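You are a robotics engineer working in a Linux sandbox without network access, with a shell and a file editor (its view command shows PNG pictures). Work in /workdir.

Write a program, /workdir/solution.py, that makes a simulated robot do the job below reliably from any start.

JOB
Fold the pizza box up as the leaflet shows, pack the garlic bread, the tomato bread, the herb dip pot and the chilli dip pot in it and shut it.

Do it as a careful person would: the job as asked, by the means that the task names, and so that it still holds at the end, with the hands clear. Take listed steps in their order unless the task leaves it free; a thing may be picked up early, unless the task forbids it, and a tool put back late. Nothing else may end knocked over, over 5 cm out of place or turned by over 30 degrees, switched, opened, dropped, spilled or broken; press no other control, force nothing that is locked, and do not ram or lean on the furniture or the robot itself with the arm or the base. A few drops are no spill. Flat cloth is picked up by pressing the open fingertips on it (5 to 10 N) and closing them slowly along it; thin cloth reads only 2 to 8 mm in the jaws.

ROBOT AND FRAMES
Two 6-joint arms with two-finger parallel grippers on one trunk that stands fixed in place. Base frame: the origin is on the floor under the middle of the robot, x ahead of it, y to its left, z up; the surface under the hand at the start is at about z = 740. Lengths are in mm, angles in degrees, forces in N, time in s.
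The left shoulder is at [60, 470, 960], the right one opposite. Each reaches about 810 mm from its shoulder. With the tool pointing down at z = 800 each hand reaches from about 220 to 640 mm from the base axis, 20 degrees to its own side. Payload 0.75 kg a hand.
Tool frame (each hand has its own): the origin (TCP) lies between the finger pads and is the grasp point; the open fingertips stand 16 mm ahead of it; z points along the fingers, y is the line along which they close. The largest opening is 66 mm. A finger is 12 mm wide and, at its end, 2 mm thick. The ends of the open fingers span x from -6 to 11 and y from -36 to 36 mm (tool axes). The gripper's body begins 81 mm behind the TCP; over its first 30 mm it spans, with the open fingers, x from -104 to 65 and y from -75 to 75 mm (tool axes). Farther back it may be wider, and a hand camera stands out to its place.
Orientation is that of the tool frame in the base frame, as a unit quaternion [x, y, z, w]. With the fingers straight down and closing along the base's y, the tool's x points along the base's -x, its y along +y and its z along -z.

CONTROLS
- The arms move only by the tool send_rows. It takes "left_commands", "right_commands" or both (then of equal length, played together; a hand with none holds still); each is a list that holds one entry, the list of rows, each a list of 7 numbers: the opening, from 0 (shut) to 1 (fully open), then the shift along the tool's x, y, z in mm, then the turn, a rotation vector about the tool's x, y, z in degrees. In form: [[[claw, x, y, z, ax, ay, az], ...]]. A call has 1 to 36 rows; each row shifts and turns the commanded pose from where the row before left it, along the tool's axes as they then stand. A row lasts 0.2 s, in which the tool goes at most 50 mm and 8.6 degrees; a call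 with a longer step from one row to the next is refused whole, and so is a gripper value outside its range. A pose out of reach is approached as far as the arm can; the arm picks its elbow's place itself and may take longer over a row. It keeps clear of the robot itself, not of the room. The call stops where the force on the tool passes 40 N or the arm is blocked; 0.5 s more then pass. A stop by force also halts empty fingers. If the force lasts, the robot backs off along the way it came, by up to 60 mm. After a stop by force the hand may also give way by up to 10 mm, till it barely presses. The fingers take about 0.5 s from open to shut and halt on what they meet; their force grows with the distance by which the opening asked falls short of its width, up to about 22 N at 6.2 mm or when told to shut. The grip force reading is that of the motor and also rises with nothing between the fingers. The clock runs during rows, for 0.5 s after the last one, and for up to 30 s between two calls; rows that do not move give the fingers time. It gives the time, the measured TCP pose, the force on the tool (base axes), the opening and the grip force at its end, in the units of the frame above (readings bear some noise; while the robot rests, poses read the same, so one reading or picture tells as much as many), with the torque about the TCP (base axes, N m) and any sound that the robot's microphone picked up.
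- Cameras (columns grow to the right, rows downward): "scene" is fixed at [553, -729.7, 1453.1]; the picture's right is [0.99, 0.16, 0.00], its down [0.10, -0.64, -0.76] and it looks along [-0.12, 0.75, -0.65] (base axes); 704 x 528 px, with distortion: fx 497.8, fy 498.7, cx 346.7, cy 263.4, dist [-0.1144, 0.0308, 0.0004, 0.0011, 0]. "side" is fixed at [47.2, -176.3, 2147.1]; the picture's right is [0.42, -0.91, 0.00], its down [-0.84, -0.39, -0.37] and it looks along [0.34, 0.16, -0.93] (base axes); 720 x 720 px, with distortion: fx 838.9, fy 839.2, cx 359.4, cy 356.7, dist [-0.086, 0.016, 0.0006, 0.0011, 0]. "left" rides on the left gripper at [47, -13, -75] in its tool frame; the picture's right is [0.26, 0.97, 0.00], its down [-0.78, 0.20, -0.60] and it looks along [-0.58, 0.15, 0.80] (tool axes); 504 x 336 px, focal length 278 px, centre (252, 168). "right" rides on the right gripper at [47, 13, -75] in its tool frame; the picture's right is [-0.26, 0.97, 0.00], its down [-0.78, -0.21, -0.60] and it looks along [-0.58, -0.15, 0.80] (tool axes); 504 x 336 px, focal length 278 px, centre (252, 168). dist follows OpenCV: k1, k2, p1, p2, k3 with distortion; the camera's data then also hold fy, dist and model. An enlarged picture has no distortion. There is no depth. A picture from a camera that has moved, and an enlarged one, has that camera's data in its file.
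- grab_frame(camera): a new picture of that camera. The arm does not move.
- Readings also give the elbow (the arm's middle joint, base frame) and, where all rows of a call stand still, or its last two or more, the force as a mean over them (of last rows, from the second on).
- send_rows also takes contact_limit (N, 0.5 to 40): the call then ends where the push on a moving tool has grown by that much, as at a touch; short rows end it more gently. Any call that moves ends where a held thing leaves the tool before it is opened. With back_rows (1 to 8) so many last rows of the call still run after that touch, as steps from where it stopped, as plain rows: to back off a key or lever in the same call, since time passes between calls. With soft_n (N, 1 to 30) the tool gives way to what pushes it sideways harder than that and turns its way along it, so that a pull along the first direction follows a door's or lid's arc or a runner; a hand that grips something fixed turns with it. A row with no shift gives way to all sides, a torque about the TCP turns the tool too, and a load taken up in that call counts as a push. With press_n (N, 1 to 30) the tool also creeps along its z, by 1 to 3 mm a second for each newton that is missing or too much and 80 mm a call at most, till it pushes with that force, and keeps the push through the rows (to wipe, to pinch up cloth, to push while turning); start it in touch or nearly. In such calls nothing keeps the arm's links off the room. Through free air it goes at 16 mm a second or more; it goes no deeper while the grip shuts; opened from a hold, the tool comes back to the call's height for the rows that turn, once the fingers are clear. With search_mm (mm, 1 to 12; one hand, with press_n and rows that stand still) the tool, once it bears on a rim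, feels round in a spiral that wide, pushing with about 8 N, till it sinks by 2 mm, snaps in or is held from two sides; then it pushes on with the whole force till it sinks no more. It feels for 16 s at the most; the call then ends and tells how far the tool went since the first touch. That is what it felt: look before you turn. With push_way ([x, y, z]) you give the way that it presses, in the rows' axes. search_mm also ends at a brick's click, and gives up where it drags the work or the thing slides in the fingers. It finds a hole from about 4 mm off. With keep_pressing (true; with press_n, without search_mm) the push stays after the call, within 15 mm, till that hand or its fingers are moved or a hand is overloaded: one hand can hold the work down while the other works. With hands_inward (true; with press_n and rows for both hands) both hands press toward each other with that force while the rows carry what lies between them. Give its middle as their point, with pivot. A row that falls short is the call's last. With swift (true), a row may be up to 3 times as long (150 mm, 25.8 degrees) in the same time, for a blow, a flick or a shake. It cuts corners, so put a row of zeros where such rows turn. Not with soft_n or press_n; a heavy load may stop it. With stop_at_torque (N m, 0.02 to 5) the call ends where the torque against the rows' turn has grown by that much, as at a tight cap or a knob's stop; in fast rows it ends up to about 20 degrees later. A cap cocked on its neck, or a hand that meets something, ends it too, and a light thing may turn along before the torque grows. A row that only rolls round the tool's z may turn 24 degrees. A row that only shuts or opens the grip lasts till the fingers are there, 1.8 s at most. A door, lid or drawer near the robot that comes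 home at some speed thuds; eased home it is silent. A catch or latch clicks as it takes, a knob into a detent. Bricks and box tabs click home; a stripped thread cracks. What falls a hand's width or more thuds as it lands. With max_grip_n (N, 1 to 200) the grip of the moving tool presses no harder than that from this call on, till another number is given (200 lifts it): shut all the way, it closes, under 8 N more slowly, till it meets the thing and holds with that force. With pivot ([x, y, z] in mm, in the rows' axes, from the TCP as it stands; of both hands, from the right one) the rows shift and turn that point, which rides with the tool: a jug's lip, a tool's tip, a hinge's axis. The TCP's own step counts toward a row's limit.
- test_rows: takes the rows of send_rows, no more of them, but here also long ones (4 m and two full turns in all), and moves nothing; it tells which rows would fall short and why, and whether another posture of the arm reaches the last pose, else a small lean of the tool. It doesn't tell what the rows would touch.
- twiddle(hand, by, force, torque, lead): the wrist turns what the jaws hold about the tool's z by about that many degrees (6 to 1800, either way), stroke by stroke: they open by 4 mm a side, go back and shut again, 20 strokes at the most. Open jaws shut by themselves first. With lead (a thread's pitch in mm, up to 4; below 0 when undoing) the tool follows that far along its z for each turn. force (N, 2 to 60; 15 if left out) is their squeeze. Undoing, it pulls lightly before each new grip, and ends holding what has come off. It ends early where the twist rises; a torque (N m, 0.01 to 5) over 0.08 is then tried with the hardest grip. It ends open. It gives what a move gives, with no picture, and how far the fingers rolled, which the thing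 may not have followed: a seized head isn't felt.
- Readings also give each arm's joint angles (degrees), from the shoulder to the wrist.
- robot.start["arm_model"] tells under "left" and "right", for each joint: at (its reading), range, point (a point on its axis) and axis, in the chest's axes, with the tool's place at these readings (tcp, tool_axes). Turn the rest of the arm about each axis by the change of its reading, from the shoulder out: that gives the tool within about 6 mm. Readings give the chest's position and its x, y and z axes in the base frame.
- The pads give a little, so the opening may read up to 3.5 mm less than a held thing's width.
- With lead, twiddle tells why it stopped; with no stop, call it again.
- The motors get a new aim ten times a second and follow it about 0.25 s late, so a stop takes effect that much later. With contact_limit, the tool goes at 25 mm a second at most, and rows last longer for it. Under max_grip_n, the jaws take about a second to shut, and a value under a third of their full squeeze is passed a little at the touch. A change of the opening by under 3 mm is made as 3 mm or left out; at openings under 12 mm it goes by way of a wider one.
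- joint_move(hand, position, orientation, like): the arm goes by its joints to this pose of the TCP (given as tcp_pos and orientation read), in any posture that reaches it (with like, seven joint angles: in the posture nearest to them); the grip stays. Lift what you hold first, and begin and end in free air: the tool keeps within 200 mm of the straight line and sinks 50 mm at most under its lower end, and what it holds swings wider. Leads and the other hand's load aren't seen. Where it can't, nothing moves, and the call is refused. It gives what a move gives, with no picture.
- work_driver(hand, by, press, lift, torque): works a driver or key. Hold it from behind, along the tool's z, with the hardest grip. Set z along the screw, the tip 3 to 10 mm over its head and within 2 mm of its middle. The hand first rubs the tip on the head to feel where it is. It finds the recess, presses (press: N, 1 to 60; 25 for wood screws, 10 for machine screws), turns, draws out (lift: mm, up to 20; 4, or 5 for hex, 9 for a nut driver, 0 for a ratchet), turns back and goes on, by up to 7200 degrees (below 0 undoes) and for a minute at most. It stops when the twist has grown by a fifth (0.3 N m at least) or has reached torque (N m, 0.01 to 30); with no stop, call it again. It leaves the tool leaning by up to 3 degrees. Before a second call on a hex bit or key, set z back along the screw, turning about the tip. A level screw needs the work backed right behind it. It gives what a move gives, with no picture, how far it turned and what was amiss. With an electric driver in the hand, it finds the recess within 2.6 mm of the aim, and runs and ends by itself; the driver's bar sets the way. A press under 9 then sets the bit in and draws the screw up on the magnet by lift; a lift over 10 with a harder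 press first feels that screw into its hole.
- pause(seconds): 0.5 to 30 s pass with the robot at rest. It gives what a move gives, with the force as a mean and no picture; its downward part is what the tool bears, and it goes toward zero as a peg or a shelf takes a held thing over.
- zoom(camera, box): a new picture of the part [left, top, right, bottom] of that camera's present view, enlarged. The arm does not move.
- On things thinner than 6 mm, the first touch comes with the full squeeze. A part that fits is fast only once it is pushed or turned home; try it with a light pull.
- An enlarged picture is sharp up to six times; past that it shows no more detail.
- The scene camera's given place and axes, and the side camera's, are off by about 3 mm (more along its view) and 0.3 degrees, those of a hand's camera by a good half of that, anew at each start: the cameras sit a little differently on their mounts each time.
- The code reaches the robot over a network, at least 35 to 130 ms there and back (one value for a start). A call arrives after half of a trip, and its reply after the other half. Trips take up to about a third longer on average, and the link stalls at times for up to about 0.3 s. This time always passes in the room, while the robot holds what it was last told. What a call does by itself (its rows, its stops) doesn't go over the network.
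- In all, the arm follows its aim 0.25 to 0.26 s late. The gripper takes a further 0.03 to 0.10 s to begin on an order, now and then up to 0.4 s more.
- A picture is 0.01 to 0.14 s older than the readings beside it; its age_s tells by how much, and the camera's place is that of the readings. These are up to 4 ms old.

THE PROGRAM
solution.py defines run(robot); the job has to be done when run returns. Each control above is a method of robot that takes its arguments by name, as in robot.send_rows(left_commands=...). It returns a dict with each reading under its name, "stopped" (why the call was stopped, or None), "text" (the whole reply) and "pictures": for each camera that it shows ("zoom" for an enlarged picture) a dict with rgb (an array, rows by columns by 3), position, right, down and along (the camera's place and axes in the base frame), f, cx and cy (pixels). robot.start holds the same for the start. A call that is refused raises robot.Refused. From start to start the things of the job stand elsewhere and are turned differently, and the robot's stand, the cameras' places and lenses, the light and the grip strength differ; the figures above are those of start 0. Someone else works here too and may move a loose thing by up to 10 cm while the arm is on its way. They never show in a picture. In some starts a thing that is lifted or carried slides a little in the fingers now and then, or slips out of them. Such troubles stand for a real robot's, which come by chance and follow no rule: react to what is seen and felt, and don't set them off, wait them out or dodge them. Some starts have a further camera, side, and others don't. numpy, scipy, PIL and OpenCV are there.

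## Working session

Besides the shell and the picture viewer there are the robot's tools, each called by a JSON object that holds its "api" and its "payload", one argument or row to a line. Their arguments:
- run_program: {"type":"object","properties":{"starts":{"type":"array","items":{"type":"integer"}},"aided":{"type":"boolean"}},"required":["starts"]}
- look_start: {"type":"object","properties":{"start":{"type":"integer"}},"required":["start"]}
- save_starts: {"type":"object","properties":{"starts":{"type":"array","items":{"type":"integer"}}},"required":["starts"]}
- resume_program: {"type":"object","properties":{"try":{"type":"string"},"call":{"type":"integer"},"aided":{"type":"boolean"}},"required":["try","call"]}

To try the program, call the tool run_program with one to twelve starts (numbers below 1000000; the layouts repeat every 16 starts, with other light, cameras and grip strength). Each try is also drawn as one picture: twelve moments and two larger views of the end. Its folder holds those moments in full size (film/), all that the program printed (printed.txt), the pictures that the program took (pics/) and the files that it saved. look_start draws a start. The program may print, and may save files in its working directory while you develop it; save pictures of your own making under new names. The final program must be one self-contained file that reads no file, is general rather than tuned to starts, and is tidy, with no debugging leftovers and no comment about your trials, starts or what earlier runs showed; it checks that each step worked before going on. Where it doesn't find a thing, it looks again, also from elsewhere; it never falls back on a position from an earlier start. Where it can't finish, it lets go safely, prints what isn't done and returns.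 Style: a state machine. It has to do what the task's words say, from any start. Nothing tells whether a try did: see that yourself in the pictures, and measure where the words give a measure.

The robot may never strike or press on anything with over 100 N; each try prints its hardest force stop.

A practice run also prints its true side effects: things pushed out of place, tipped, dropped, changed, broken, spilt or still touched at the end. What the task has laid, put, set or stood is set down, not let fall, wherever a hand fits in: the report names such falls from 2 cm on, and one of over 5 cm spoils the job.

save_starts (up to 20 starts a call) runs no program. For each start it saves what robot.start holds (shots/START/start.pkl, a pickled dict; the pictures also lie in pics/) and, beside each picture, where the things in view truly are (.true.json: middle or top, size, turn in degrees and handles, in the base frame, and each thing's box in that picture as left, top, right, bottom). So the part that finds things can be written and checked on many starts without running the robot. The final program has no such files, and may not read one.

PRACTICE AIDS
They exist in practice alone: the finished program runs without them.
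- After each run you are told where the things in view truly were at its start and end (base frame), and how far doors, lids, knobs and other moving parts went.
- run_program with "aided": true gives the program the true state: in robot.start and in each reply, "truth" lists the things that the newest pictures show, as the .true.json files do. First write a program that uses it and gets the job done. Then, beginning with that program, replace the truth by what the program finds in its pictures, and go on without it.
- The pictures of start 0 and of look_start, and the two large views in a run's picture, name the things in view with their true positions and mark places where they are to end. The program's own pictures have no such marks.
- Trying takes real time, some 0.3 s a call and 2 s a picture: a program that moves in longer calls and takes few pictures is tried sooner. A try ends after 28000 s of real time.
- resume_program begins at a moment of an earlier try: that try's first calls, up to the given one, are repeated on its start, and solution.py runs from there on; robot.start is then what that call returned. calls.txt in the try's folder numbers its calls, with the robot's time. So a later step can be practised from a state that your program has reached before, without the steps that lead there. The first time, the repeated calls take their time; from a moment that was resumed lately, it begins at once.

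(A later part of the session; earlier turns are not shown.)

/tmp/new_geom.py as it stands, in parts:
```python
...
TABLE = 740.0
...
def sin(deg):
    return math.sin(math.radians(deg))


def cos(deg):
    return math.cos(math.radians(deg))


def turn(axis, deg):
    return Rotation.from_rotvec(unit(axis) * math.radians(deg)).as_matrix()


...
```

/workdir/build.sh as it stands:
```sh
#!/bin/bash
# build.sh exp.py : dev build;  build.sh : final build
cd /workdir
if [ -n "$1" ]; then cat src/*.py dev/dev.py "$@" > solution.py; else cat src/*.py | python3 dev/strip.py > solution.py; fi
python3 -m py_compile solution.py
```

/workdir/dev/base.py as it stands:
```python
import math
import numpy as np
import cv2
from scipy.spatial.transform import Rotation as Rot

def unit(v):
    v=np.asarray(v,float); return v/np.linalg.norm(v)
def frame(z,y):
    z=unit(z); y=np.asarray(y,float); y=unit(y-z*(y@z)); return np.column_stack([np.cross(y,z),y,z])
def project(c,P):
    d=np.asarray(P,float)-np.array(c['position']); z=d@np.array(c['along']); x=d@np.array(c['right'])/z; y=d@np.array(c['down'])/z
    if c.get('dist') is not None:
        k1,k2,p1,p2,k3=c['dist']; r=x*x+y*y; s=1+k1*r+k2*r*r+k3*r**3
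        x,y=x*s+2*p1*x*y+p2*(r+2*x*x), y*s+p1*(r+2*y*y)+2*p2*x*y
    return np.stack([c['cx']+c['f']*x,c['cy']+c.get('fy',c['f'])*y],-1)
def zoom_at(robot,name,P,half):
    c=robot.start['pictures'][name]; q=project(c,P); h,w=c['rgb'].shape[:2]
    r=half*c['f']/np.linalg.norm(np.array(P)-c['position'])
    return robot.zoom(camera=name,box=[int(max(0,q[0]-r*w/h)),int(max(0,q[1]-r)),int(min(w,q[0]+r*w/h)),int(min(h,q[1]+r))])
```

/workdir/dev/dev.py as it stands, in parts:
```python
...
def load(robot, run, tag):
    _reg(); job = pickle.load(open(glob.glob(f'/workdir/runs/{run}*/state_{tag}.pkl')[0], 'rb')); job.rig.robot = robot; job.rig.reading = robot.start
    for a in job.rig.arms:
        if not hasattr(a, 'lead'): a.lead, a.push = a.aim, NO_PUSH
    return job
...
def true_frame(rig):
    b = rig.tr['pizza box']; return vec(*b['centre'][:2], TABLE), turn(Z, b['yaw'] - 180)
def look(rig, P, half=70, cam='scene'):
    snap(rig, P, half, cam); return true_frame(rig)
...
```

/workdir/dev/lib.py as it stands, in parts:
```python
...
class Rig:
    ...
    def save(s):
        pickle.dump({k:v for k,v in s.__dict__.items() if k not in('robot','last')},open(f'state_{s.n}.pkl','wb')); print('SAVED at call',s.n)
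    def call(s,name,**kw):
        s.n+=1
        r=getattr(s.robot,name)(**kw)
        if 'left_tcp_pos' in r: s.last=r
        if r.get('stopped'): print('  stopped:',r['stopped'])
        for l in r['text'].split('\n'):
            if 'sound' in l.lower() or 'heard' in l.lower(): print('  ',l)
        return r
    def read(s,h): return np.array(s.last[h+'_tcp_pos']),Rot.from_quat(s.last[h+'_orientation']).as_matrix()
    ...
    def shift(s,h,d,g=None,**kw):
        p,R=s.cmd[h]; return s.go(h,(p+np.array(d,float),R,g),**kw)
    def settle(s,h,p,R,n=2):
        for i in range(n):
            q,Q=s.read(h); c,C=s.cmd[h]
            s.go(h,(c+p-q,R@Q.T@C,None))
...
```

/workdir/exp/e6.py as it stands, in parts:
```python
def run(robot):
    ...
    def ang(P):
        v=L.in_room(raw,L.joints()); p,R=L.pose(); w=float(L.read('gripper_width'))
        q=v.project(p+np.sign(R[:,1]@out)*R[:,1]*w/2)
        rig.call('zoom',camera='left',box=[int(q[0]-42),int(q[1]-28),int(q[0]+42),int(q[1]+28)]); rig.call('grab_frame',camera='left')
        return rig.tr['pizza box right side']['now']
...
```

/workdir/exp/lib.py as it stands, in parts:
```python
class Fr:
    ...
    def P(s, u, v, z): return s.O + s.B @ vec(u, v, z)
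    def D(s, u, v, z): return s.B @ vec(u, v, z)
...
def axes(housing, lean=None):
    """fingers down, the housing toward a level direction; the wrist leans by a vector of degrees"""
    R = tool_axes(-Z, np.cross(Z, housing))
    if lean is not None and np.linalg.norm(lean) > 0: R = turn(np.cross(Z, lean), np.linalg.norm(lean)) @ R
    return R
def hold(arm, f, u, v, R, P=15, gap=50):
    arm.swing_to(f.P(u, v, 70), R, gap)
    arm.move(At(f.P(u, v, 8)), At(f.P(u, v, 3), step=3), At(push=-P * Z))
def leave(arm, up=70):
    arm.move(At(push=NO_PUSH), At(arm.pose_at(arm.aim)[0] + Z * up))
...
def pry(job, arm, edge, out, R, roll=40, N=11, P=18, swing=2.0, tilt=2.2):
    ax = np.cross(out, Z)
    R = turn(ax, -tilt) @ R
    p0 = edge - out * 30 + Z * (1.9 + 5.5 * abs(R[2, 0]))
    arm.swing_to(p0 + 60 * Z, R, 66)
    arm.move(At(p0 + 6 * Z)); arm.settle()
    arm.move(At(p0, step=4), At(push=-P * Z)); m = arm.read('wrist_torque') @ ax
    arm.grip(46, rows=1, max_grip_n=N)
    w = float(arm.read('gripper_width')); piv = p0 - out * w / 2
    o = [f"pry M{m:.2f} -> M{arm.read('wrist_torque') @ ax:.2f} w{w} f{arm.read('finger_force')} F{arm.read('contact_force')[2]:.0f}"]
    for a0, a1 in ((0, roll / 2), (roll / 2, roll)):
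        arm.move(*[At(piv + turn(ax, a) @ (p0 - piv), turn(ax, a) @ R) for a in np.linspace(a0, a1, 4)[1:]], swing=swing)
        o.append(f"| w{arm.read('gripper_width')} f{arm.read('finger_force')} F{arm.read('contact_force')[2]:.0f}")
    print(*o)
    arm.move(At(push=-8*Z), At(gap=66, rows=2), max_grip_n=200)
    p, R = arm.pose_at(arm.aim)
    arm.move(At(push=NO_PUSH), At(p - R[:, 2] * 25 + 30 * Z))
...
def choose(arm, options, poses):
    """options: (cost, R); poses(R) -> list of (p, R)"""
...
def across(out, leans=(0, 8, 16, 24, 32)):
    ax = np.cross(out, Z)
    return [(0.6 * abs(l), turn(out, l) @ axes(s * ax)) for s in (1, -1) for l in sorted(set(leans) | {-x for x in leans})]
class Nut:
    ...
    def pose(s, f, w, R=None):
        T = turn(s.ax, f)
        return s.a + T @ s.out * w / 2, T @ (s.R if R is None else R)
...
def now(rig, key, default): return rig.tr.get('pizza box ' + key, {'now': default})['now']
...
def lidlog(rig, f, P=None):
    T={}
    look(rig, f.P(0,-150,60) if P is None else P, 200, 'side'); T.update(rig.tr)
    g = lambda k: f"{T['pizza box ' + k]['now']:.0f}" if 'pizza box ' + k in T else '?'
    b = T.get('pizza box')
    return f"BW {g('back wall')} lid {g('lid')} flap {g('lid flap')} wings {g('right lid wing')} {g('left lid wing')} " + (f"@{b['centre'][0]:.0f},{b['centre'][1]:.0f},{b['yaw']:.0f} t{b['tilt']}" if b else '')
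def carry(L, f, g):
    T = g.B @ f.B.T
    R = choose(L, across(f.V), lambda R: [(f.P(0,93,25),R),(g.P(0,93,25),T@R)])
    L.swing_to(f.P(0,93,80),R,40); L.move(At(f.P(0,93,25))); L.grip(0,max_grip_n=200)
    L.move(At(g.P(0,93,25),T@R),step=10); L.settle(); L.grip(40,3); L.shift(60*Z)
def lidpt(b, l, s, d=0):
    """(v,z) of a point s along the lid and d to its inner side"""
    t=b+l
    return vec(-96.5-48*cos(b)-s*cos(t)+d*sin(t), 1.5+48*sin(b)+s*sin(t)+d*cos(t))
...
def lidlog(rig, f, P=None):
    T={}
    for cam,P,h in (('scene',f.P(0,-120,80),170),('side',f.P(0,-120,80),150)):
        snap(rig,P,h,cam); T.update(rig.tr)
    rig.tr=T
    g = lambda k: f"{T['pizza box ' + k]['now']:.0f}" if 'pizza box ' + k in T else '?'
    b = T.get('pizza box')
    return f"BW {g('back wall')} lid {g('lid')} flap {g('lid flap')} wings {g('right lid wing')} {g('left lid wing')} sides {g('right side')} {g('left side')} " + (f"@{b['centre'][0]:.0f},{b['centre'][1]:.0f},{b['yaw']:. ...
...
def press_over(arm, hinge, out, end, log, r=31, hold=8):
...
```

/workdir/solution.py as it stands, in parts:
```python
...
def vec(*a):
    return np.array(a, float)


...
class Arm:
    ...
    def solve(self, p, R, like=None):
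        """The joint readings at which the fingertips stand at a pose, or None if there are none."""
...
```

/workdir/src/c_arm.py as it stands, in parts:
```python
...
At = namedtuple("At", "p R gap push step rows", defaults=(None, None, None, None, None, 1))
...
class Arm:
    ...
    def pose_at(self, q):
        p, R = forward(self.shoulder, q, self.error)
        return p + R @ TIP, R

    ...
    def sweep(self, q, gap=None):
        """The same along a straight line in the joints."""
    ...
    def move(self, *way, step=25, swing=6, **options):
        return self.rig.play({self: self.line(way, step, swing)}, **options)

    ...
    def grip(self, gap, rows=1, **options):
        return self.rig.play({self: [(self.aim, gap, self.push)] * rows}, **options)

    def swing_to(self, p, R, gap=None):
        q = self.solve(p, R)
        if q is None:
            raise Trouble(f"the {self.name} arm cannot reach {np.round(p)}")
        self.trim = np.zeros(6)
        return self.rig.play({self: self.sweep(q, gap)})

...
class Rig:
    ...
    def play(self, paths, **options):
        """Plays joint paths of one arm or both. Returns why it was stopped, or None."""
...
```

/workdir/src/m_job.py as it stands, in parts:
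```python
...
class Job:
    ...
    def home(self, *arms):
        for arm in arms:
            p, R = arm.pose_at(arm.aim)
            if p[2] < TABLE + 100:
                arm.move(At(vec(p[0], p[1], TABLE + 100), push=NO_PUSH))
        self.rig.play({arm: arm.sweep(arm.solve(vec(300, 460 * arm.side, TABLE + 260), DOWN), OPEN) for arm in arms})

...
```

View /workdir/start0/pics/000_scene.png

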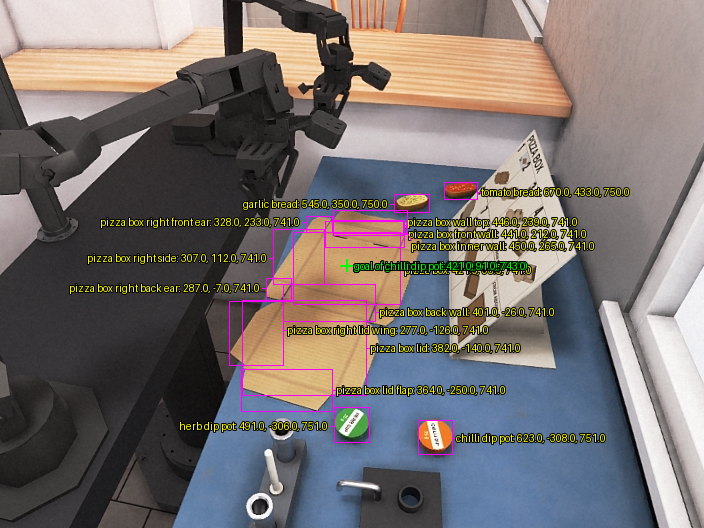

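```bash
cd /workdir; cat > exp/e29.py <<'E'
def run(robot):
    job=load(robot,'045','wings'); rig=job.rig; L,Rt=job.left,job.right
    f=Fr(*look(rig,job.origin,150,'side')); log=lambda: lidlog(rig,f)
    p=f.P(0,-150,3)
    hold(L,f,0,-150,choose(L,[(0.3*abs(l-40),axes(-f.V,l*f.V)) for l in (35,40,45)],lambda R:[(p,R),(p+70*Z,R)]),P=18,gap=10)
    for name,h,out in (('near',(-87,-265),(-1,0)),('far',(87,-265),(1,0))):
        print(name); press_over(Rt,f.P(*h,1.5),f.D(*out,0),162,log); f=Fr(*true_frame(rig))
    press_over(Rt,f.P(0,-327.5,1.5),-f.V,120,log); f=Fr(*true_frame(rig))
    leave(L); print(log())
    save(job,'over')
    p=f.P(0,-40,3.5)
    hold(L,f,0,-40,choose(L,[(c,turn(f.U,-30)@R) for c,R in across(f.V,(0,8))],lambda R:[(p,R),(p+70*Z,R)]),P=20,gap=0)
    def at(b,l,R,lean,T=0): return At(f.P(-87,*lidpt(b,l,130,22)),turn(f.U,-lean)@R,push=T*f.D(0,-cos(b+l),sin(b+l)))
    plan=[(0,0,-25,0),(20,2,-15,2),(40,3,-5,4),(60,4,3,7),(76,5,10,9)]
    R=choose(Rt,across(f.U,(0,)),lambda R:[at(b,l,R,lean)[:2] for b,l,lean,T in plan])
    s=at(0,0,R,-25); Rt.swing_to(s.p-60*s.R[:,2],s.R,30); Rt.move(s); Rt.grip(0,max_grip_n=200); print(Rt.read('gripper_width'),np.degrees(Rt.aim))
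    for b,l,lean,T in plan[1:]:
        Rt.move(at(b,l,R,lean,T),step=10); print(b,(Rt.pose()[0]-at(b,l,R,lean).p)@f.B,Rt.read('gripper_width'),log())
    rig.call('pause',seconds=8)
    Rt.move(at(60,4,R,3),at(45,4,R,-3),step=10); Rt.grip(30,3); Rt.shift(60*Z); print('off',log())
    leave(L); job.home(L,Rt); print(log())
    save(job,'up')
E
./build.sh exp/lib.py exp/e29.py
```

```text
(no output)
```

{"api": "resume_program", "payload": {
  "try": "045_start0",
  "call": 566,
  "aided": true
}}

```text
start 0: the program crashed; ended at 1177 s after 37 calls; force stops 0; side effects: pizza is still touched; picture: runs/050_start0/film.png
truly, at the start (base frame, mm): pizza box middle [421.0, 93.0, 741.0], turned 170.0 degrees; garlic bread middle [545.0, 350.0, 750.0], turned -57.0 degrees; pizza box inside top [421.0, 91.0, 743.0], turned 170.0 degrees; tomato bread middle [670.0, 433.0, 750.0], turned -63.0 degrees; herb dip pot middle [491.0, -306.0, 751.0], turned -114.0 degrees; chilli dip pot middle [623.0, -308.0, 751.0], turned -76.0 degrees; pizza box right front ear middle [328.0, 233.0, 741.0], turned to -0.0 degrees (shut 90.0, open 0.0); pizza box front wall middle [441.0, 212.0, 741.0], turned to -0.0 degrees (shut 90.0, open 0.0); pizza box wall top middle [446.0, 239.0, 741.0], turned to -0.0 degrees (shut 90.0, open 0.0); pizza box inner wall middle [450.0, 265.0, 741.0], turned to 0.0 degrees (shut 90.0, open 0.0); pizza box right side middle [307.0, 112.0, 741.0], turned to 0.0 degrees (shut 90.0, open 0.0); pizza box lid middle [382.0, -140.0, 741.0], turned to 0.0 degrees (shut 90.0, open 0.0); pizza box right lid wing middle [277.0, -126.0, 741.0], turned to 0.0 degrees (shut 90.0, open 0.0); pizza box back wall middle [401.0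, -26.0, 741.0], turned to -0.0 degrees (shut 90.0, open 0.0); pizza box right back ear middle [287.0, -7.0, 741.0], turned to 0.0 degrees (shut 90.0, open 0.0); pizza box lid flap middle [364.0, -250.0, 741.0], turned to 0.0 degrees (shut 90.0, open 0.0)
truly, at the end (base frame, mm): pizza box middle [416.0, 140.0, 741.0], turned 177.0 degrees; garlic bread middle [545.0, 350.0, 750.0], turned -57.0 degrees; pizza box inside top [416.0, 138.0, 743.0], turned 177.0 degrees; tomato bread middle [670.0, 433.0, 750.0], turned -63.0 degrees; herb dip pot middle [491.0, -306.0, 751.0], turned -114.0 degrees; chilli dip pot middle [623.0, -308.0, 751.0], turned -76.0 degrees; pizza box lid flap middle [401.0, -202.0, 755.0], turned to 42.7 degrees (shut 90.0, open 0.0); pizza box left back ear middle [477.0, 42.0, 766.0], turned to 85.6 degrees (shut 90.0, open 0.0); pizza box back wall middle [410.0, 19.0, 741.0], turned to 0.1 degrees (shut 90.0, open 0.0); pizza box right back ear middle [347.0, 49.0, 766.0], turned to 89.4 degrees (shut 90.0, open 0.0); pizza box left side middle [508.0, 136.0, 766.0], turned to 88.6 degrees (shut 90.0, open 0.0); pizza box right side middle [324.0, 144.0, 766.0], turned to 88.6 degrees (shut 90.0, open 0.0); pizza box inner wall middle [420.0, 229.0, 767.0], turned to 100.7 degrees (shut 90.0, open 0.0); pizza box lid middle [405.0, -96.0, 742.0], turned to -0.1 degrees (shut 90.0, open 0.0); pizza box front wall middle [420.0, 236.0, 766.0], turned to 89.5 degrees (shut 90.0, open 0.0); pizza box wall top middle [420.0, 233.0, 790.0], turned to 78.2 degrees (shut 90.0, open 0.0)
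truly, parts that move: pizza box right front ear turns from 90 (shut) to 0 (open) degrees: -0 at the start, -0 to -0 on the way, -0 at the end; pizza box front wall turns from 90 (shut) to 0 (open) degrees: -0 at the start, -0 to 89.5 on the way, 89.5 at the end; pizza box wall top turns from 90 (shut) to 0 (open) degrees: -0 at the start, -0 to 78.3 on the way, 78.2 at the end; pizza box inner wall turns from 90 (shut) to 0 (open) degrees: 0 at the start, 0 to 100.7 on the way, 100.7 at the end; pizza box right side turns from 90 (shut) to 0 (open) degrees: 0 at the start, 0 to 88.6 on the way, 88.6 at the end; pizza box lid turns from 90 (shut) to 0 (open) degrees: 0 at the start, -0.1 to 0.2 on the way, -0.1 at the end; pizza box right lid wing turns from 90 (shut) to 0 (open) degrees: 0 at the start, 0 to 172 on the way, 102.8 at the end; pizza box back wall turns from 90 (shut) to 0 (open) degrees: -0 at the start, -0.2 to 0.1 on the way, 0.1 at the end
near
  over miss(0,-7) F(1,7) BW -0 lid 0 flap 46 wings 172 81 ears 89 86 @416,140,178 t0
  off BW -0 lid 0 flap 46 wings 103 81 ears 89 86 @416,140,178 t0
far
  over miss(-2,-8) F(5,12) BW -0 lid 0 flap 46 wings 103 172 ears 89 86 @416,140,177 t0
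  off BW -0 lid 0 flap 46 wings 103 103 ears 89 86 @416,140,177 t0
  over miss(-6,-2) F(4,1) BW -0 lid 0 flap 43 wings 103 103 ears 89 86 @416,140,177 t0
  off BW -0 lid 0 flap 43 wings 103 103 ears 89 86 @416,140,177 t0
BW -0 lid 0 flap 43 wings 103 103 ears 89 86 @416,140,177 t0
SAVED over call 601 t 1170.7
Traceback (most recent call last):
  File "solution.py", line 1037, in run
    R=choose(Rt,across(f.U,(0,)),lambda R:[at(b,l,R,lean)[:2] for b,l,lean,T in plan])
  File "solution.py", line 730, in choose
    if best is None: raise Trouble('no posture')
                     ^^^^^^^^^^^^^^^^^^^^^^^^^^^
devmod.Trouble: no posture
```

```bash
cd /workdir; cat > dev/off.py <<'E'
# offline: exec the built solution and load a saved state
import sys,types
def boot(run,tag):
    g={'__name__':'devmod'}; exec(open('/workdir/solution.py').read(),g)
    class R: start=None
    import pickle,glob
    g['_reg'](); job=pickle.load(open(glob.glob(f'/workdir/runs/{run}*/state_{tag}.pkl')[0],'rb'))
    return g,job
E
cat > /tmp/t.py <<'E'
import sys; sys.path.insert(0,'/workdir/dev'); from off import boot
g,job=boot('050','over'); globals().update({k:v for k,v in g.items() if not k.startswith('__')})
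f=Fr(vec(416,140,740),turn(Z,-3)); Rt=job.right
def at(b,l,R,lean,T=0): return At(f.P(-87,*lidpt(b,l,130,22)),turn(f.U,-lean)@R)
plan=[(0,0,-25,0),(20,2,-15,2),(40,3,-5,4),(60,4,3,7),(76,5,10,9)]
for c,R in across(f.U,(0,)):
    for b,l,lean,T in plan:
        s=at(b,l,R,lean); q=Rt.solve(s.p,s.R); print(s.p,None if q is None else np.degrees(q))
E
python3 /tmp/t.py
```

```text
[ 314.8 -129.6  763.5] [ 43.4  24.2 122.7  56.6  20.1  85.7]
[ 315.8 -109.   827. ] [ 49.   18.4 110.8  18.6  37.6 128.4]
[318.  -68.5 877.1] [ 55.   23.   90.4   7.1  60.4 143.6]
[320.9 -12.9 909.6] [ 59.9  36.   61.6   2.7  83.1 149.9]
[323.5  38.  919.9] None
[ 314.8 -129.6  763.5] [ 44.   24.3 121.4  53.2  21.  -90.3]
[ 315.8 -109.   827. ] [ 49.5  19.2 109.1  18.1  38.9 -50.5]
[318.  -68.5 877.1] [ 55.3  24.2  88.3   7.1  61.7 -36.1]
[320.9 -12.9 909.6] [ 60.1  37.8  58.5   2.9  84.8 -29.9]
[323.5  38.  919.9] None
```

```bash
cd /workdir; cat >> exp/lib.py <<'E'
def vblock(f, R0, b, l, s, lean, gap, F=0, u=0):
    """upper fingertip on the lid's outer face"""
    R=turn(f.U,lean)@R0; y=R[:,1]*np.sign(R[:,1]@f.D(0,cos(lean),sin(lean)))
    return At(f.P(u,*lidpt(b,l,s,-2.5))-y*gap/2,R,gap,push=F*f.V)
E
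cat > exp/e30.py <<'E'
def run(robot):
    job=load(robot,'050','over'); rig=job.rig; L,Rt=job.left,job.right
    f=Fr(*look(rig,job.origin,150,'side')); log=lambda: lidlog(rig,f)
    p=f.P(0,-40,3.5)
    hold(L,f,0,-40,choose(L,[(c,turn(f.U,-30)@R) for c,R in across(f.V,(0,8))],lambda R:[(p,R),(p+70*Z,R)]),P=20,gap=0)
    def at(b,l,R,lean,T=0): return At(f.P(-83,*lidpt(b,l,130,20)),turn(f.U,-lean)@R,push=T*f.D(0,-cos(b+l),sin(b+l)))
    plan=[(0,0,-25,0),(20,3,-15,3),(40,6,-6,7),(60,9,0,10)]
    R=choose(Rt,across(f.U,(0,)),lambda R:[at(b,l,R,lean)[:2] for b,l,lean,T in plan])
    s=at(0,0,R,-25); Rt.swing_to(s.p-60*s.R[:,2],s.R,30); Rt.move(s); Rt.grip(0,max_grip_n=200); print(Rt.read('gripper_width'),np.degrees(Rt.aim))
    for b,l,lean,T in plan[1:]:
        Rt.move(at(b,l,R,lean,T),step=10); print(b,(Rt.pose()[0]-at(b,l,R,lean).p)@f.B,Rt.read('gripper_width'),log())
    rig.call('pause',seconds=8)
    Rt.move(at(48,5,R,-3),at(36,3,R,-8),step=10); Rt.grip(30,3); Rt.shift(60*Z); print('off',log())
    leave(L); job.home(L,Rt); print(log())
    save(job,'up')
    f=Fr(*true_frame(rig))
    A=choose(L,[(0,axes(s*f.V,45*f.V)) for s in (1,-1)],lambda R:[(f.P(0,101,28),R),(f.P(0,130,70),R)]); print('L housing',-A[:,0]@f.V)
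    L.swing_to(f.P(0,130,70),A,50); L.move(At(f.P(0,115,30)),At(f.P(0,100,28),step=4))
    plan=[(33,2,160,72,0,0),(45,12,140,72,0,0),(58,17,110,72,20,1),(68,20,80,72,50,1),(78,22,60,72,66,3),(90,22,57,72,66,7),(90,38,54,62,66,7),(90,55,52,50,66,7),(90,68,54,40,66,6)]
    R0=choose(Rt,across(f.V,(0,)),lambda R:[vblock(f,R,*x)[:2] for x in plan])
    s=vblock(f,R0,*plan[0]); Rt.swing_to(s.p+f.D(0,-55,50),turn(f.U,60)@R0,0); Rt.move(At(s.p+f.D(0,-50,-5),s.R))
    for x in plan:
        s=vblock(f,R0,*x); stop=Rt.move(s,step=8); print(x,(Rt.pose()[0]-s.p)@f.B,Rt.read('contact_force')@f.B,log())
        if stop: break
    save(job,'ajar')
E
./build.sh exp/lib.py exp/e30.py
```

```text
(no output)
```

{"api": "resume_program", "payload": {
  "try": "050_start0",
  "call": 601,
  "aided": true
}}

```text
start 0: the program ran to its end; ended at 1239 s after 59 calls; force stops 0; side effects: pizza front is still touched; picture: runs/051_start0/film.png
truly, at the start (base frame, mm): pizza box middle [421.0, 93.0, 741.0], turned 170.0 degrees; garlic bread middle [545.0, 350.0, 750.0], turned -57.0 degrees; pizza box inside top [421.0, 91.0, 743.0], turned 170.0 degrees; tomato bread middle [670.0, 433.0, 750.0], turned -63.0 degrees; herb dip pot middle [491.0, -306.0, 751.0], turned -114.0 degrees; chilli dip pot middle [623.0, -308.0, 751.0], turned -76.0 degrees; pizza box right front ear middle [328.0, 233.0, 741.0], turned to -0.0 degrees (shut 90.0, open 0.0); pizza box front wall middle [441.0, 212.0, 741.0], turned to -0.0 degrees (shut 90.0, open 0.0); pizza box wall top middle [446.0, 239.0, 741.0], turned to -0.0 degrees (shut 90.0, open 0.0); pizza box inner wall middle [450.0, 265.0, 741.0], turned to 0.0 degrees (shut 90.0, open 0.0); pizza box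 right side middle [307.0, 112.0, 741.0], turned to 0.0 degrees (shut 90.0, open 0.0); pizza box lid middle [382.0, -140.0, 741.0], turned to 0.0 degrees (shut 90.0, open 0.0); pizza box right lid wing middle [277.0, -126.0, 741.0], turned to 0.0 degrees (shut 90.0, open 0.0); pizza box back wall middle [401.0, -26.0, 741.0], turned to -0.0 degrees (shut 90.0, open 0.0); pizza box right back ear middle [287.0, -7.0, 741.0], turned to 0.0 degrees (shut 90.0, open 0.0); pizza box lid flap middle [364.0, -250.0, 741.0], turned to 0.0 degrees (shut 90.0, open 0.0)
truly, at the end (base frame, mm): pizza box middle [414.0, 132.0, 741.0], turned 180.0 degrees; garlic bread middle [545.0, 350.0, 750.0], turned -57.0 degrees; pizza box inside top [414.0, 131.0, 743.0], turned 180.0 degrees; tomato bread middle [670.0, 433.0, 750.0], turned -63.0 degrees; herb dip pot middle [491.0, -306.0, 751.0], turned -114.0 degrees; chilli dip pot middle [623.0, -308.0, 751.0], turned -76.0 degrees; pizza box front wall middle [415.0, 229.0, 766.0], turned to 89.5 degrees (shut 90.0, open 0.0); pizza box wall top middle [415.0, 226.0, 790.0], turned to 78.2 degrees (shut 90.0, open 0.0); pizza box inner wall middle [415.0, 222.0, 767.0], turned to 100.8 degrees (shut 90.0, open 0.0); pizza box right front ear middle [352.0, 226.0, 766.0], turned to 89.6 degrees (shut 90.0, open 0.0); pizza box right back ear middle [349.0, 39.0, 766.0], turned to 89.3 degrees (shut 90.0, open 0.0); pizza box back wall middle [414.0, 13.0, 750.0], turned to 21.1 degrees (shut 90.0, open 0.0); pizza box left back ear middle [479.0, 37.0, 766.0], turned to 86.1 degrees (shut 90.0, open 0.0); pizza box right side middle [322.0, 133.0, 766.0], turned to 88.6 degrees (shut 90.0, open 0.0); pizza box left side middle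 [506.0, 132.0, 766.0], turned to 88.6 degrees (shut 90.0, open 0.0); pizza box lid middle [413.0, -96.0, 789.0], turned to -2.1 degrees (shut 90.0, open 0.0)
truly, parts that move: pizza box right front ear turns from 90 (shut) to 0 (open) degrees: -0 at the start, -0 to 89.6 on the way, 89.6 at the end; pizza box front wall turns from 90 (shut) to 0 (open) degrees: -0 at the start, -0 to 89.5 on the way, 89.5 at the end; pizza box wall top turns from 90 (shut) to 0 (open) degrees: -0 at the start, -0 to 78.3 on the way, 78.2 at the end; pizza box inner wall turns from 90 (shut) to 0 (open) degrees: 0 at the start, 0 to 100.8 on the way, 100.8 at the end; pizza box right side turns from 90 (shut) to 0 (open) degrees: 0 at the start, 0 to 88.6 on the way, 88.6 at the end; pizza box lid turns from 90 (shut) to 0 (open) degrees: 0 at the start, -2.5 to 12.1 on the way, -2.1 at the end; pizza box right lid wing turns from 90 (shut) to 0 (open) degrees: 0 at the start, 0 to 172 on the way, 91.6 at the end; pizza box back wall turns from 90 (shut) to 0 (open) degrees: -0 at the start, -0.2 to 66.8 on the way, 21.1 at the end
2.2 [ 43.5  24.9 120.8  53.3  21.2 -90.8]
20 [-0.4 -2.3 -4.6] 2.0 BW 18 lid 3 flap 43 wings 90 ? ears 89 86 @416,141,178 t0
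40 [-1.4 -2.9  5. ] 2.2 BW 45 lid 0 flap 43 wings 90 ? ears 89 86 @411,136,179 t0
60 [ 2.2 -6.4  8.1] 2.2 BW 66 lid -1 flap 43 wings 91 ? ears 89 88 @411,136,179 t1
off BW 23 lid ? flap ? wings 92 ? ears 89 86 @411,137,179 t0
BW ? lid ? flap 43 wings ? ? ears ? ? @411,137,179 t0
SAVED up call 628 t 1211.8
L housing 0.7071067811865475
(33, 2, 160, 72, 0, 0) [ 0.4 -0.4 -0. ] [-4.  -2.4  2. ] BW ~20 lid -2 flap 43 wings 92 103 ears ? ? @409,133,180 t1
(45, 12, 140, 72, 0, 0) [ 2.4 -4.3  3.1] [ 0.3 -2.4 -2.5] BW ~24 lid -1 flap 66 wings 92 103 ears ? ? @410,133,180 t1
(58, 17, 110, 72, 20, 1) [-2.3  1.   1.9] [-3.7 -2.6  0.8] BW 24 lid -2 flap 62 wings 92 103 ears ? ? @414,133,180 t0
(68, 20, 80, 72, 50, 1) [-0.9  0.4  2.8] [-3.  -3.5  1.7] BW 23 lid -2 flap ? wings 92 103 ears 89 86 @414,133,180 t0
(78, 22, 60, 72, 66, 3) [-3.   2.3  3.3] [-2.4 -4.   2.4] BW 22 lid -2 flap ? wings 92 103 ears 89 86 @414,132,180 t6
(90, 22, 57, 72, 66, 7) [-8.3  7.6  7.7] [-4.3 -3.4  1.8] BW 21 lid -2 flap ? wings ? ? ears 89 86 @414,133,180 t1
(90, 38, 54, 62, 66, 7) [-9.2  9.1  9.4] [-1.1 -0.4 -3.9] BW 21 lid -2 flap ? wings ? ? ears 89 86 @414,132,180 t0
(90, 55, 52, 50, 66, 7) [-8.7 10.6 10.1] [-0.6 -0.  -2.8] BW 21 lid -2 flap ? wings ? ? ears 89 86 @414,132,180 t0
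(90, 68, 54, 40, 66, 6) [-9.1  8.6  7. ] [-5.  -4.9  1.1] BW 21 lid -2 flap ? wings ? ? ears 89 86 @414,132,180 t0
SAVED ajar call 660 t 1239.1
```

```bash
cd /workdir; cat >> exp/lib.py <<'E'
def pack(job, arm, name, f, u, v, bread):
    rig=job.rig; t=None
    for cam in ('side','scene'):
        rig.call('grab_frame',camera=cam); t=t or rig.tr.get(name)
    c=vec(*t['centre'][:2],TABLE); print(name,t)
    opts=[]
    for yaw in ((t['yaw'],t['yaw']+180) if bread else range(0,360,15)):
        for lean in (0,10,18,25,32,40,-10,-18,-25,-32):
            for sv in (1,-1):
                d=turn(Z,yaw+(90 if bread and t['size'][1]>t['size'][0] else 0))@X
                opts.append((0.6*abs(lean),(axes(d,lean*d),axes(sv*f.V,lean*sv*f.V))))
    h=lambda R: 3+5.5*abs(R[2,0])
    def grasp(R): return c+Z*(h(R)+2)+R[:,2]*[1,1,0]*8
    def put(R): return f.P(u,v,h(R)+2+3.5)+R[:,2]*[1,1,0]*8
    A,B=choose(arm,opts,lambda o:[(grasp(o[0]),o[0]),(grasp(o[0])+70*Z,o[0]),(put(o[1])+70*Z,o[1]),(put(o[1]),o[1])])
    print(A[:,2],B[:,2],np.degrees(arm.solve(grasp(A),A)),np.degrees(arm.solve(put(B),B)))
    arm.swing_to(grasp(A)+60*Z,A,66); arm.move(At(grasp(A)+22*Z)); arm.settle(); arm.move(At(grasp(A),step=6))
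    arm.grip(0,3,max_grip_n=4 if bread else 12); w=float(arm.read('gripper_width')); print('w',w,arm.read('finger_force'))
    arm.move(At(grasp(A)+75*Z),step=12); rig.play({arm:arm.sweep(arm.solve(put(B)+75*Z,B))}); arm.move(At(put(B)+15*Z),step=12); arm.settle(); arm.move(At(put(B),step=4)); print('w',arm.read('gripper_width'),(arm.pose()[0]-put(B))@f.B)
    arm.grip(w+9,3); arm.shift(70*Z,max_grip_n=200)
E
cat > exp/e31.py <<'E'
def run(robot):
    job=load(robot,'050','over'); rig=job.rig; L,Rt=job.left,job.right
    job.home(Rt)
    f=Fr(*look(rig,job.origin,150,'side')); log=lambda: lidlog(rig,f)
    g=Fr(vec(400,105,TABLE),turn(Z,0)); carry(L,f,g); print(log()); f=Fr(*true_frame(rig)); job.home(L)
    pack(job,L,'garlic bread',f,33,31,True); job.home(L); pack(job,L,'tomato bread',f,-33,31,True); job.home(L)
    pack(job,Rt,'herb dip pot',f,33,-45,False); job.home(Rt); pack(job,Rt,'chilli dip pot',f,-33,-45,False); job.home(Rt)
    look(rig,f.P(0,0,0),130,'side'); print([(k,t['centre'],t.get('tilt')) for k,t in rig.tr.items() if 'pizza' not in k])
    f=Fr(*true_frame(rig)); g=Fr(vec(400,150,TABLE),turn(Z,0)); carry(L,f,g); print(log())
    save(job,'packed')
E
./build.sh exp/lib.py exp/e31.py
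```

```text
(no output)
```

{"api": "resume_program", "payload": {
  "try": "050_start0",
  "call": 601,
  "aided": true
}}

```text
start 0: the program ran to its end; ended at 1327 s after 106 calls; force stops 0; side effects: none; picture: runs/052_start0/film.png
truly, at the start (base frame, mm): pizza box middle [421.0, 93.0, 741.0], turned 170.0 degrees; garlic bread middle [545.0, 350.0, 750.0], turned -57.0 degrees; pizza box inside top [421.0, 91.0, 743.0], turned 170.0 degrees; tomato bread middle [670.0, 433.0, 750.0], turned -63.0 degrees; herb dip pot middle [491.0, -306.0, 751.0], turned -114.0 degrees; chilli dip pot middle [623.0, -308.0, 751.0], turned -76.0 degrees; pizza box right front ear middle [328.0, 233.0, 741.0], turned to -0.0 degrees (shut 90.0, open 0.0); pizza box front wall middle [441.0, 212.0, 741.0], turned to -0.0 degrees (shut 90.0, open 0.0); pizza box wall top middle [446.0, 239.0, 741.0], turned to -0.0 degrees (shut 90.0, open 0.0); pizza box inner wall middle [450.0, 265.0, 741.0], turned to 0.0 degrees (shut 90.0, open 0.0); pizza box right side middle [307.0, 112.0, 741.0], turned to 0.0 degrees (shut 90.0, open 0.0); pizza box lid middle [382.0, -140.0, 741.0], turned to 0.0 degrees (shut 90.0, open 0.0); pizza box right lid wing middle [277.0, -126.0, 741.0], turned to 0.0 degrees (shut 90.0, open 0.0); pizza box back wall middle [401.0, -26.0, 741.0], turned to -0.0 degrees (shut 90.0, open 0.0); pizza box right back ear middle [287.0, -7.0, 741.0], turned to 0.0 degrees (shut 90.0, open 0.0); pizza box lid flap middle [364.0, -250.0, 741.0], turned to 0.0 degrees (shut 90.0, open 0.0)
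truly, at the end (base frame, mm): pizza box middle [401.0, 147.0, 741.0], turned 180.0 degrees; garlic bread middle [427.0, 183.0, 753.0], turned 0.0 degrees; pizza box inside top [401.0, 145.0, 743.0], turned 180.0 degrees; tomato bread middle [365.0, 180.0, 753.0], turned -2.0 degrees; herb dip pot middle [432.0, 98.0, 754.0], turned 156.0 degrees; chilli dip pot middle [367.0, 101.0, 754.0], turned -16.0 degrees; pizza box wall top middle [401.0, 241.0, 790.0], turned to 75.8 degrees (shut 90.0, open 0.0); pizza box inner wall middle [401.0, 237.0, 768.0], turned to 103.1 degrees (shut 90.0, open 0.0); pizza box front wall middle [401.0, 244.0, 766.0], turned to 89.6 degrees (shut 90.0, open 0.0); pizza box right side middle [308.0, 147.0, 766.0], turned to 88.7 degrees (shut 90.0, open 0.0); pizza box left side middle [493.0, 147.0, 766.0], turned to 88.7 degrees (shut 90.0, open 0.0); pizza box right back ear middle [335.0, 54.0, 766.0], turned to 89.3 degrees (shut 90.0, open 0.0); pizza box left back ear middle [466.0, 51.0, 766.0], turned to 83.7 degrees (shut 90.0, open 0.0); pump barrel middle [405.0, -492.0, 794.0], turned -90.0 degrees; pizza box back wall middle [400.0, 26.0, 741.0], turned to 0.0 degrees (shut 90.0, open 0.0); pump plunger middle [405.0, -438.0, 811.0], turned -90.0 degrees
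truly, parts that move: pizza box right front ear turns from 90 (shut) to 0 (open) degrees: -0 at the start, -0 to 89.6 on the way, 89.6 at the end; pizza box front wall turns from 90 (shut) to 0 (open) degrees: -0 at the start, -0 to 89.8 on the way, 89.6 at the end; pizza box wall top turns from 90 (shut) to 0 (open) degrees: -0 at the start, -0 to 78.3 on the way, 75.8 at the end; pizza box inner wall turns from 90 (shut) to 0 (open) degrees: 0 at the start, 0 to 103.4 on the way, 103.1 at the end; pizza box right side turns from 90 (shut) to 0 (open) degrees: 0 at the start, 0 to 88.7 on the way, 88.7 at the end; pizza box lid turns from 90 (shut) to 0 (open) degrees: 0 at the start, 0 to 0.1 on the way, -0 at the end; pizza box right lid wing turns from 90 (shut) to 0 (open) degrees: 0 at the start, 0 to 102.8 on the way, 102.8 at the end; pizza box back wall turns from 90 (shut) to 0 (open) degrees: -0 at the start, -0.1 to 0.2 on the way, 0 at the end
BW 0 lid ? flap ? wings ? ? ears 89 86 @400,105,-180 t0
garlic bread {'name': 'garlic bread', 'centre': [545.0, 350.0, 750.0], 'size': [48.0, 89.0, 20.0], 'yaw': -57.0, 'tilt': 0, 'foot_top_z': [740.0, 760.0]}
[-0. -0. -1.] [-0. -0. -1.] [-14.4  44.1  81.3   1.2  54.1 -49.9] [ -42.6   43.8   81.2    1.2   54.6 -135.1]
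w 43.1 2.4
w 42.0 [-2.   0.2 -1.1]
tomato bread {'name': 'tomato bread', 'centre': [670.0, 433.0, 750.0], 'size': [48.0, 90.0, 20.0], 'yaw': -63.0, 'tilt': 0, 'foot_top_z': [740.0, 760.0]}
[ 0.3  0.1 -1. ] [-0.   0.3 -1. ] [ -7.8  55.2  61.   14.6  49.2 135.4] [-53.4  46.3  78.3  12.4  69.9  29. ]
w 42.3 3.9
w 41.7 [0.  0.2 1.2]
herb dip pot {'name': 'herb dip pot', 'centre': [491.0, -306.0, 751.0], 'size': [53.0, 53.0, 22.0], 'yaw': -114.0, 'tilt': 0, 'foot_top_z': [740.0, 762.0]}
[-0.4  0.  -0.9] [-0.   0.4 -0.9] [15.9 53.8 65.2 11.3 83.5 10.6] [ 48.7  59.4  53.   25.4  48.1 124.1]
w 49.8 10.8
w 49.8 [ 0.8 -1.2 -0.5]
chilli dip pot {'name': 'chilli dip pot', 'centre': [623.0, -308.0, 751.0], 'size': [53.0, 53.0, 22.0], 'yaw': -76.0, 'tilt': 0, 'foot_top_z': [740.0, 762.0]}
[ 0.2  0.1 -1. ] [-0.   0.2 -1. ] [ 13.6  52.1  65.    7.4  51.3 158.7] [ 57.1  58.3  51.8  10.2  59.6 141.4]
w 48.7 11.2
w 48.7 [ 1.1 -1.4  0.1]
[('garlic bread', [426.0, 140.0, 753.0], 0), ('tomato bread', [364.0, 137.0, 753.0], 0), ('herb dip pot', [432.0, 55.0, 754.0], 0), ('chilli dip pot', [366.0, 58.0, 754.0], 0), ('pump barrel', [405.0, -382.0, 794.0], 0), ('pump plunger', [405.0, -548.0, 811.0], 0), ('sauce jar', [570.0, -545.0, 780.0], 0)]
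BW 0 lid ? flap ? wings ? ? ears 89 84 @401,147,180 t0
SAVED packed call 707 t 1327.0
```

```bash
cd /workdir; cat > exp/e32.py <<'E'
def run(robot):
    job=load(robot,'052','packed'); rig=job.rig; L,Rt=job.left,job.right
    f=Fr(*look(rig,job.origin,150,'side')); log=lambda: lidlog(rig,f)
    def at(b,l,R,lean): return At(f.P(-83,*lidpt(b,l,95,20)),turn(f.U,-lean)@R)
    plan=[(0,0,30),(12,10,32),(24,20,36),(34,28,42),(44,36,50)]
    R=choose(L,across(f.U,(0,)),lambda R:[at(b,l,R,lean)[:2] for b,l,lean in plan])
    s=at(0,0,R,30); L.swing_to(s.p-60*s.R[:,2],s.R,30); L.move(s); L.grip(0,max_grip_n=200); print(L.read('gripper_width'),np.degrees(L.aim),R[:,0])
    for b,l,lean in plan[1:]:
        L.move(at(b,l,R,lean),step=10); print(b,(L.pose()[0]-at(b,l,R,lean).p)@f.B,L.read('gripper_width'),log())
    plan=[(55,25,75,72,66,0),(66,24,65,72,66,1),(78,22,60,72,66,3),(90,22,57,72,66,7),(90,38,54,62,66,7),(90,55,52,50,66,7),(90,68,54,40,66,6)]
    R0=choose(Rt,across(f.V,(0,)),lambda R:[vblock(f,R,*x)[:2] for x in plan])
    s=vblock(f,R0,*plan[0]); Rt.swing_to(s.p+f.D(0,-80,30),turn(f.U,60)@R0,66); Rt.move(At(s.p+f.D(0,-40,5),s.R),s); print(log())
    L.grip(24,3); L.move(At(L.pose_at(L.aim)[0]-70*L.pose_at(L.aim)[1][:,2])); print('off',log())
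    A=choose(L,[(0,axes(s*f.V,45*f.V)) for s in (1,-1)],lambda R:[(f.P(0,101,28),R),(f.P(0,130,70),R)]); print('L housing',-A[:,0]@f.V)
    L.swing_to(f.P(0,140,70),A,50); L.move(At(f.P(0,130,30)),At(f.P(0,100,28),step=4))
    for x in plan[1:]:
        s=vblock(f,R0,*x); stop=Rt.move(s,step=8); print(x,(Rt.pose()[0]-s.p)@f.B,Rt.read('contact_force')@f.B,log())
        if stop: break
    save(job,'ajar')
E
./build.sh exp/lib.py exp/e32.py
```

```text
(no output)
```

{"api": "resume_program", "payload": {
  "try": "052_start0",
  "call": 707,
  "aided": true
}}

```text
start 0: the program ran to its end; ended at 1362 s after 45 calls; force stops 0; side effects: pizza front is still touched; pizza lid is still touched; pizza flap is still touched; picture: runs/053_start0/film.png
truly, at the start (base frame, mm): pizza box middle [421.0, 93.0, 741.0], turned 170.0 degrees; garlic bread middle [545.0, 350.0, 750.0], turned -57.0 degrees; pizza box inside top [421.0, 91.0, 743.0], turned 170.0 degrees; tomato bread middle [670.0, 433.0, 750.0], turned -63.0 degrees; herb dip pot middle [491.0, -306.0, 751.0], turned -114.0 degrees; chilli dip pot middle [623.0, -308.0, 751.0], turned -76.0 degrees; pizza box right front ear middle [328.0, 233.0, 741.0], turned to -0.0 degrees (shut 90.0, open 0.0); pizza box front wall middle [441.0, 212.0, 741.0], turned to -0.0 degrees (shut 90.0, open 0.0); pizza box wall top middle [446.0, 239.0, 741.0], turned to -0.0 degrees (shut 90.0, open 0.0); pizza box inner wall middle [450.0, 265.0, 741.0], turned to 0.0 degrees (shut 90.0, open 0.0); pizza box right side middle [307.0, 112.0, 741.0], turned to 0.0 degrees (shut 90.0, open 0.0); pizza box lid middle [382.0, -140.0, 741.0], turned to 0.0 degrees (shut 90.0, open 0.0);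 pizza box right lid wing middle [277.0, -126.0, 741.0], turned to 0.0 degrees (shut 90.0, open 0.0); pizza box back wall middle [401.0, -26.0, 741.0], turned to -0.0 degrees (shut 90.0, open 0.0); pizza box right back ear middle [287.0, -7.0, 741.0], turned to 0.0 degrees (shut 90.0, open 0.0); pizza box lid flap middle [364.0, -250.0, 741.0], turned to 0.0 degrees (shut 90.0, open 0.0)
truly, at the end (base frame, mm): pizza box middle [393.0, 299.0, 741.0], turned -178.0 degrees; garlic bread middle [418.0, 300.0, 753.0], turned -8.0 degrees; tomato bread middle [355.0, 338.0, 753.0], turned -4.0 degrees; herb dip pot middle [437.0, 229.0, 754.0], turned -180.0 degrees; chilli dip pot middle [349.0, 249.0, 754.0], turned -25.0 degrees; pizza box lid middle [398.0, 115.0, 837.0], turned to 47.5 degrees (shut 90.0, open 0.0); pizza box left back ear middle [461.0, 204.0, 766.0], turned to 83.6 degrees (shut 90.0, open 0.0); pizza box back wall middle [397.0, 179.0, 748.0], turned to 15.9 degrees (shut 90.0, open 0.0); pizza box right back ear middle [331.0, 204.0, 766.0], turned to 89.2 degrees (shut 90.0, open 0.0); pizza box left side middle [485.0, 301.0, 766.0], turned to 88.6 degrees (shut 90.0, open 0.0); pizza box left lid wing middle [481.0, 132.0, 848.0], turned to 102.7 degrees (shut 90.0, open 0.0); pizza box right side middle [301.0, 296.0, 766.0], turned to 88.6 degrees (shut 90.0, open 0.0); pizza box right lid wing middle [313.0, 128.0, 848.0], turned to 95.5 degrees (shut 90.0, open 0.0); pizza box lid flap middle [399.0, 81.0, 937.0], turned to 47.4 degrees (shut 90.0, open 0.0); pizza box inner wall middle [391.0, 388.0, 767.0], turned to 103.3 degrees (shut 90.0, open 0.0); pizza box wall top middle [391.0, 392.0, 790.0], turned to 75.6 degrees (shut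 90.0, open 0.0)
truly, parts that move: pizza box right front ear turns from 90 (shut) to 0 (open) degrees: -0 at the start, -0 to 89.6 on the way, 89.6 at the end; pizza box front wall turns from 90 (shut) to 0 (open) degrees: -0 at the start, -0 to 89.8 on the way, 89.6 at the end; pizza box wall top turns from 90 (shut) to 0 (open) degrees: -0 at the start, -0 to 78.3 on the way, 75.6 at the end; pizza box inner wall turns from 90 (shut) to 0 (open) degrees: 0 at the start, 0 to 103.4 on the way, 103.3 at the end; pizza box right side turns from 90 (shut) to 0 (open) degrees: 0 at the start, 0 to 88.7 on the way, 88.6 at the end; pizza box lid turns from 90 (shut) to 0 (open) degrees: 0 at the start, -4.1 to 47.5 on the way, 47.5 at the end; pizza box right lid wing turns from 90 (shut) to 0 (open) degrees: 0 at the start, 0 to 102.8 on the way, 95.5 at the end; pizza box back wall turns from 90 (shut) to 0 (open) degrees: -0 at the start, -0.7 to 36.1 on the way, 15.9 at the end
2.0 [ -61.3   49.7   73.   -24.6   32.7 -135.1] [ 0. -1.  0.]
12 [-0.3  3.1  2.3] 2.0 BW -0 lid -4 flap 43 wings 86 103 ears 89 85 @400,165,180 t8
24 [0.9 0.3 2.4] 2.0 BW -1 lid -4 flap 43 wings 82 103 ears 89 85 @400,187,179 t14
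34 [1.9 1.3 2.1] 2.0 BW 0 lid -3 flap 43 wings 84 103 ears 89 85 @403,212,179 t16
44 [0.9 0.  1.7] 2.0 BW 2 lid -0 flap 43 wings 90 103 ears 89 85 @404,238,180 t18
  swing [ -0.7 -22.5 120.6   4.3  80.2  -3.9] [ 29.2  29.4 111.   95.7  47.8 -47.3] [ 314.2 -424.3  852.9] [400.  -80.7 988.5]
BW 8 lid 8 flap 47 wings 96 103 ears 89 85 @392,242,-175 t15
off BW 7 lid 6 flap 47 wings 96 103 ears 89 85 @391,243,-177 t16
L housing 0.7071067811865475
(66, 24, 65, 72, 66, 1) [ 0.2 -2.  -0.3] [-3.9 -5.2  2.7] BW ~30 lid 12 flap 47 wings 96 103 ears ? 85 @393,250,-177 t4
(78, 22, 60, 72, 66, 3) [-0.9  0.4  0.8] [-3.6 -5.   1.5] BW ~32 lid 11 flap 47 wings 96 103 ears ? 85 @394,271,-177 t3
(90, 22, 57, 72, 66, 7) [-8.4  5.   3. ] [-4.  -4.6  1.5] BW 30 lid 10 flap 47 wings 96 103 ears 89 83 @392,297,-179 t2
(90, 38, 54, 62, 66, 7) [-7.1  5.5  6.6] [-0.1 -2.1 -3.9] BW 34 lid 12 flap 46 wings 96 103 ears 89 83 @393,298,-179 t0
(90, 55, 52, 50, 66, 7) [-2.4  7.  13.3] [-0.3 -2.7 -0.1] BW 36 lid 17 flap 47 wings 96 103 ears 89 84 @393,298,-179 t0
(90, 68, 54, 40, 66, 6) [ 2.1  5.  12.2] [-4.  -7.7  5.5] BW 16 lid 47 flap 47 wings 96 103 ears 89 84 @393,299,-178 t0
SAVED ajar call 752 t 1361.7
```

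```bash
cd /workdir; cat >> exp/lib.py <<'E'
def under(f, R0, b, l, s, lean, gap=66, F=0):
    """lower fingertip on the lid's outer face, or its pad under the lid's end"""
    R=turn(f.U,lean)@R0; y=R[:,1]*np.sign(R[:,1]@f.D(0,cos(lean),sin(lean)))
    p=f.P(0,*lidpt(b,l,s,-2)) if b+l>=90-lean else f.P(0,*lidpt(b,l,183,-2))+R[:,2]*(183-s)
    return At(p+y*gap/2,R,gap,push=F*f.V)
E
cat > exp/e33.py <<'E'
def run(robot):
    job=load(robot,'052','packed'); rig=job.rig; L,Rt=job.left,job.right
    f=Fr(*look(rig,job.origin,150,'side')); log=lambda: lidlog(rig,f)
    R=choose(L,across(f.V),lambda R:[(f.P(0,93,27),R)])
    L.swing_to(f.P(0,93,80),R,28); L.move(At(f.P(0,93,27))); L.grip(0,max_grip_n=200); L.move(At(push=-6*Z))
    def at(b,l,ps,R,r=16,T=0): return At(f.P(0,*(lidpt(b,l,183)+r*vec(-cos(ps),sin(ps)))),turn(f.U,90-ps)@R,push=T*f.D(0,-cos(b+l),sin(b+l)))
    plan=[(55,22,90,72,66,0),(66,20,70,72,66,1),(78,20,60,72,66,3),(90,20,57,72,66,6)]
    R0=choose(Rt,across(f.V,(0,8)),lambda R:[at(*x,R)[:2] for x in ((0,0,50),(0,0,122),(48,4,100))]+[vblock(f,R,*x)[:2] for x in plan])
    s=at(0,0,55,R0); Rt.swing_to(s.p-50*s.R[:,2],s.R,30); Rt.move(s); Rt.grip(0,max_grip_n=200); print('w',Rt.read('gripper_width'))
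    Rt.move(*[at(0,0,ps,R0)._replace(push=-4*Z) for ps in np.linspace(55,122,8)[1:]]); print(np.degrees(Rt.aim),log()); rig.call('pause',seconds=7)
    Rt.move(at(0,0,100,R0),at(0,0,72,R0))
    for x,T in (((16,2,82),2),((32,3,92),5),((48,4,102),8)):
        Rt.move(at(*x,R0,T=T),step=12); print(x,log())
    rig.call('pause',seconds=6)
    Rt.move(at(32,2,92,R0),at(18,1,80,R0)); Rt.grip(66,3); print('open',log())
    b=now(rig,'back wall',14); l=now(rig,'lid',0)
    s=under(f,R0,b,l,153,60); Rt.move(At(Rt.pose_at(Rt.aim)[0]+f.D(0,-25,10),turn(f.U,35)@R0),At(s.p+f.D(0,-25,-5),s.R),At(s.p-10*Z),s); print('under',log())
    for x in ((25,3,153,60),(38,8,153,60),(50,14,150,60)):
        s=under(f,R0,*x); Rt.move(s,step=8); print(x,(Rt.pose()[0]-s.p)@f.B,log())
    s=under(f,R0,56,18,130,68,0); Rt.move(s,step=8); print('shut',log())
    for x in plan:
        s=vblock(f,R0,*x); stop=Rt.move(s,step=8); print(x,(Rt.pose()[0]-s.p)@f.B,log())
        if stop: break
    job.R0=R0; job.f=f; save(job,'up')
E
./build.sh exp/lib.py exp/e33.py
```

```text
(no output)
```

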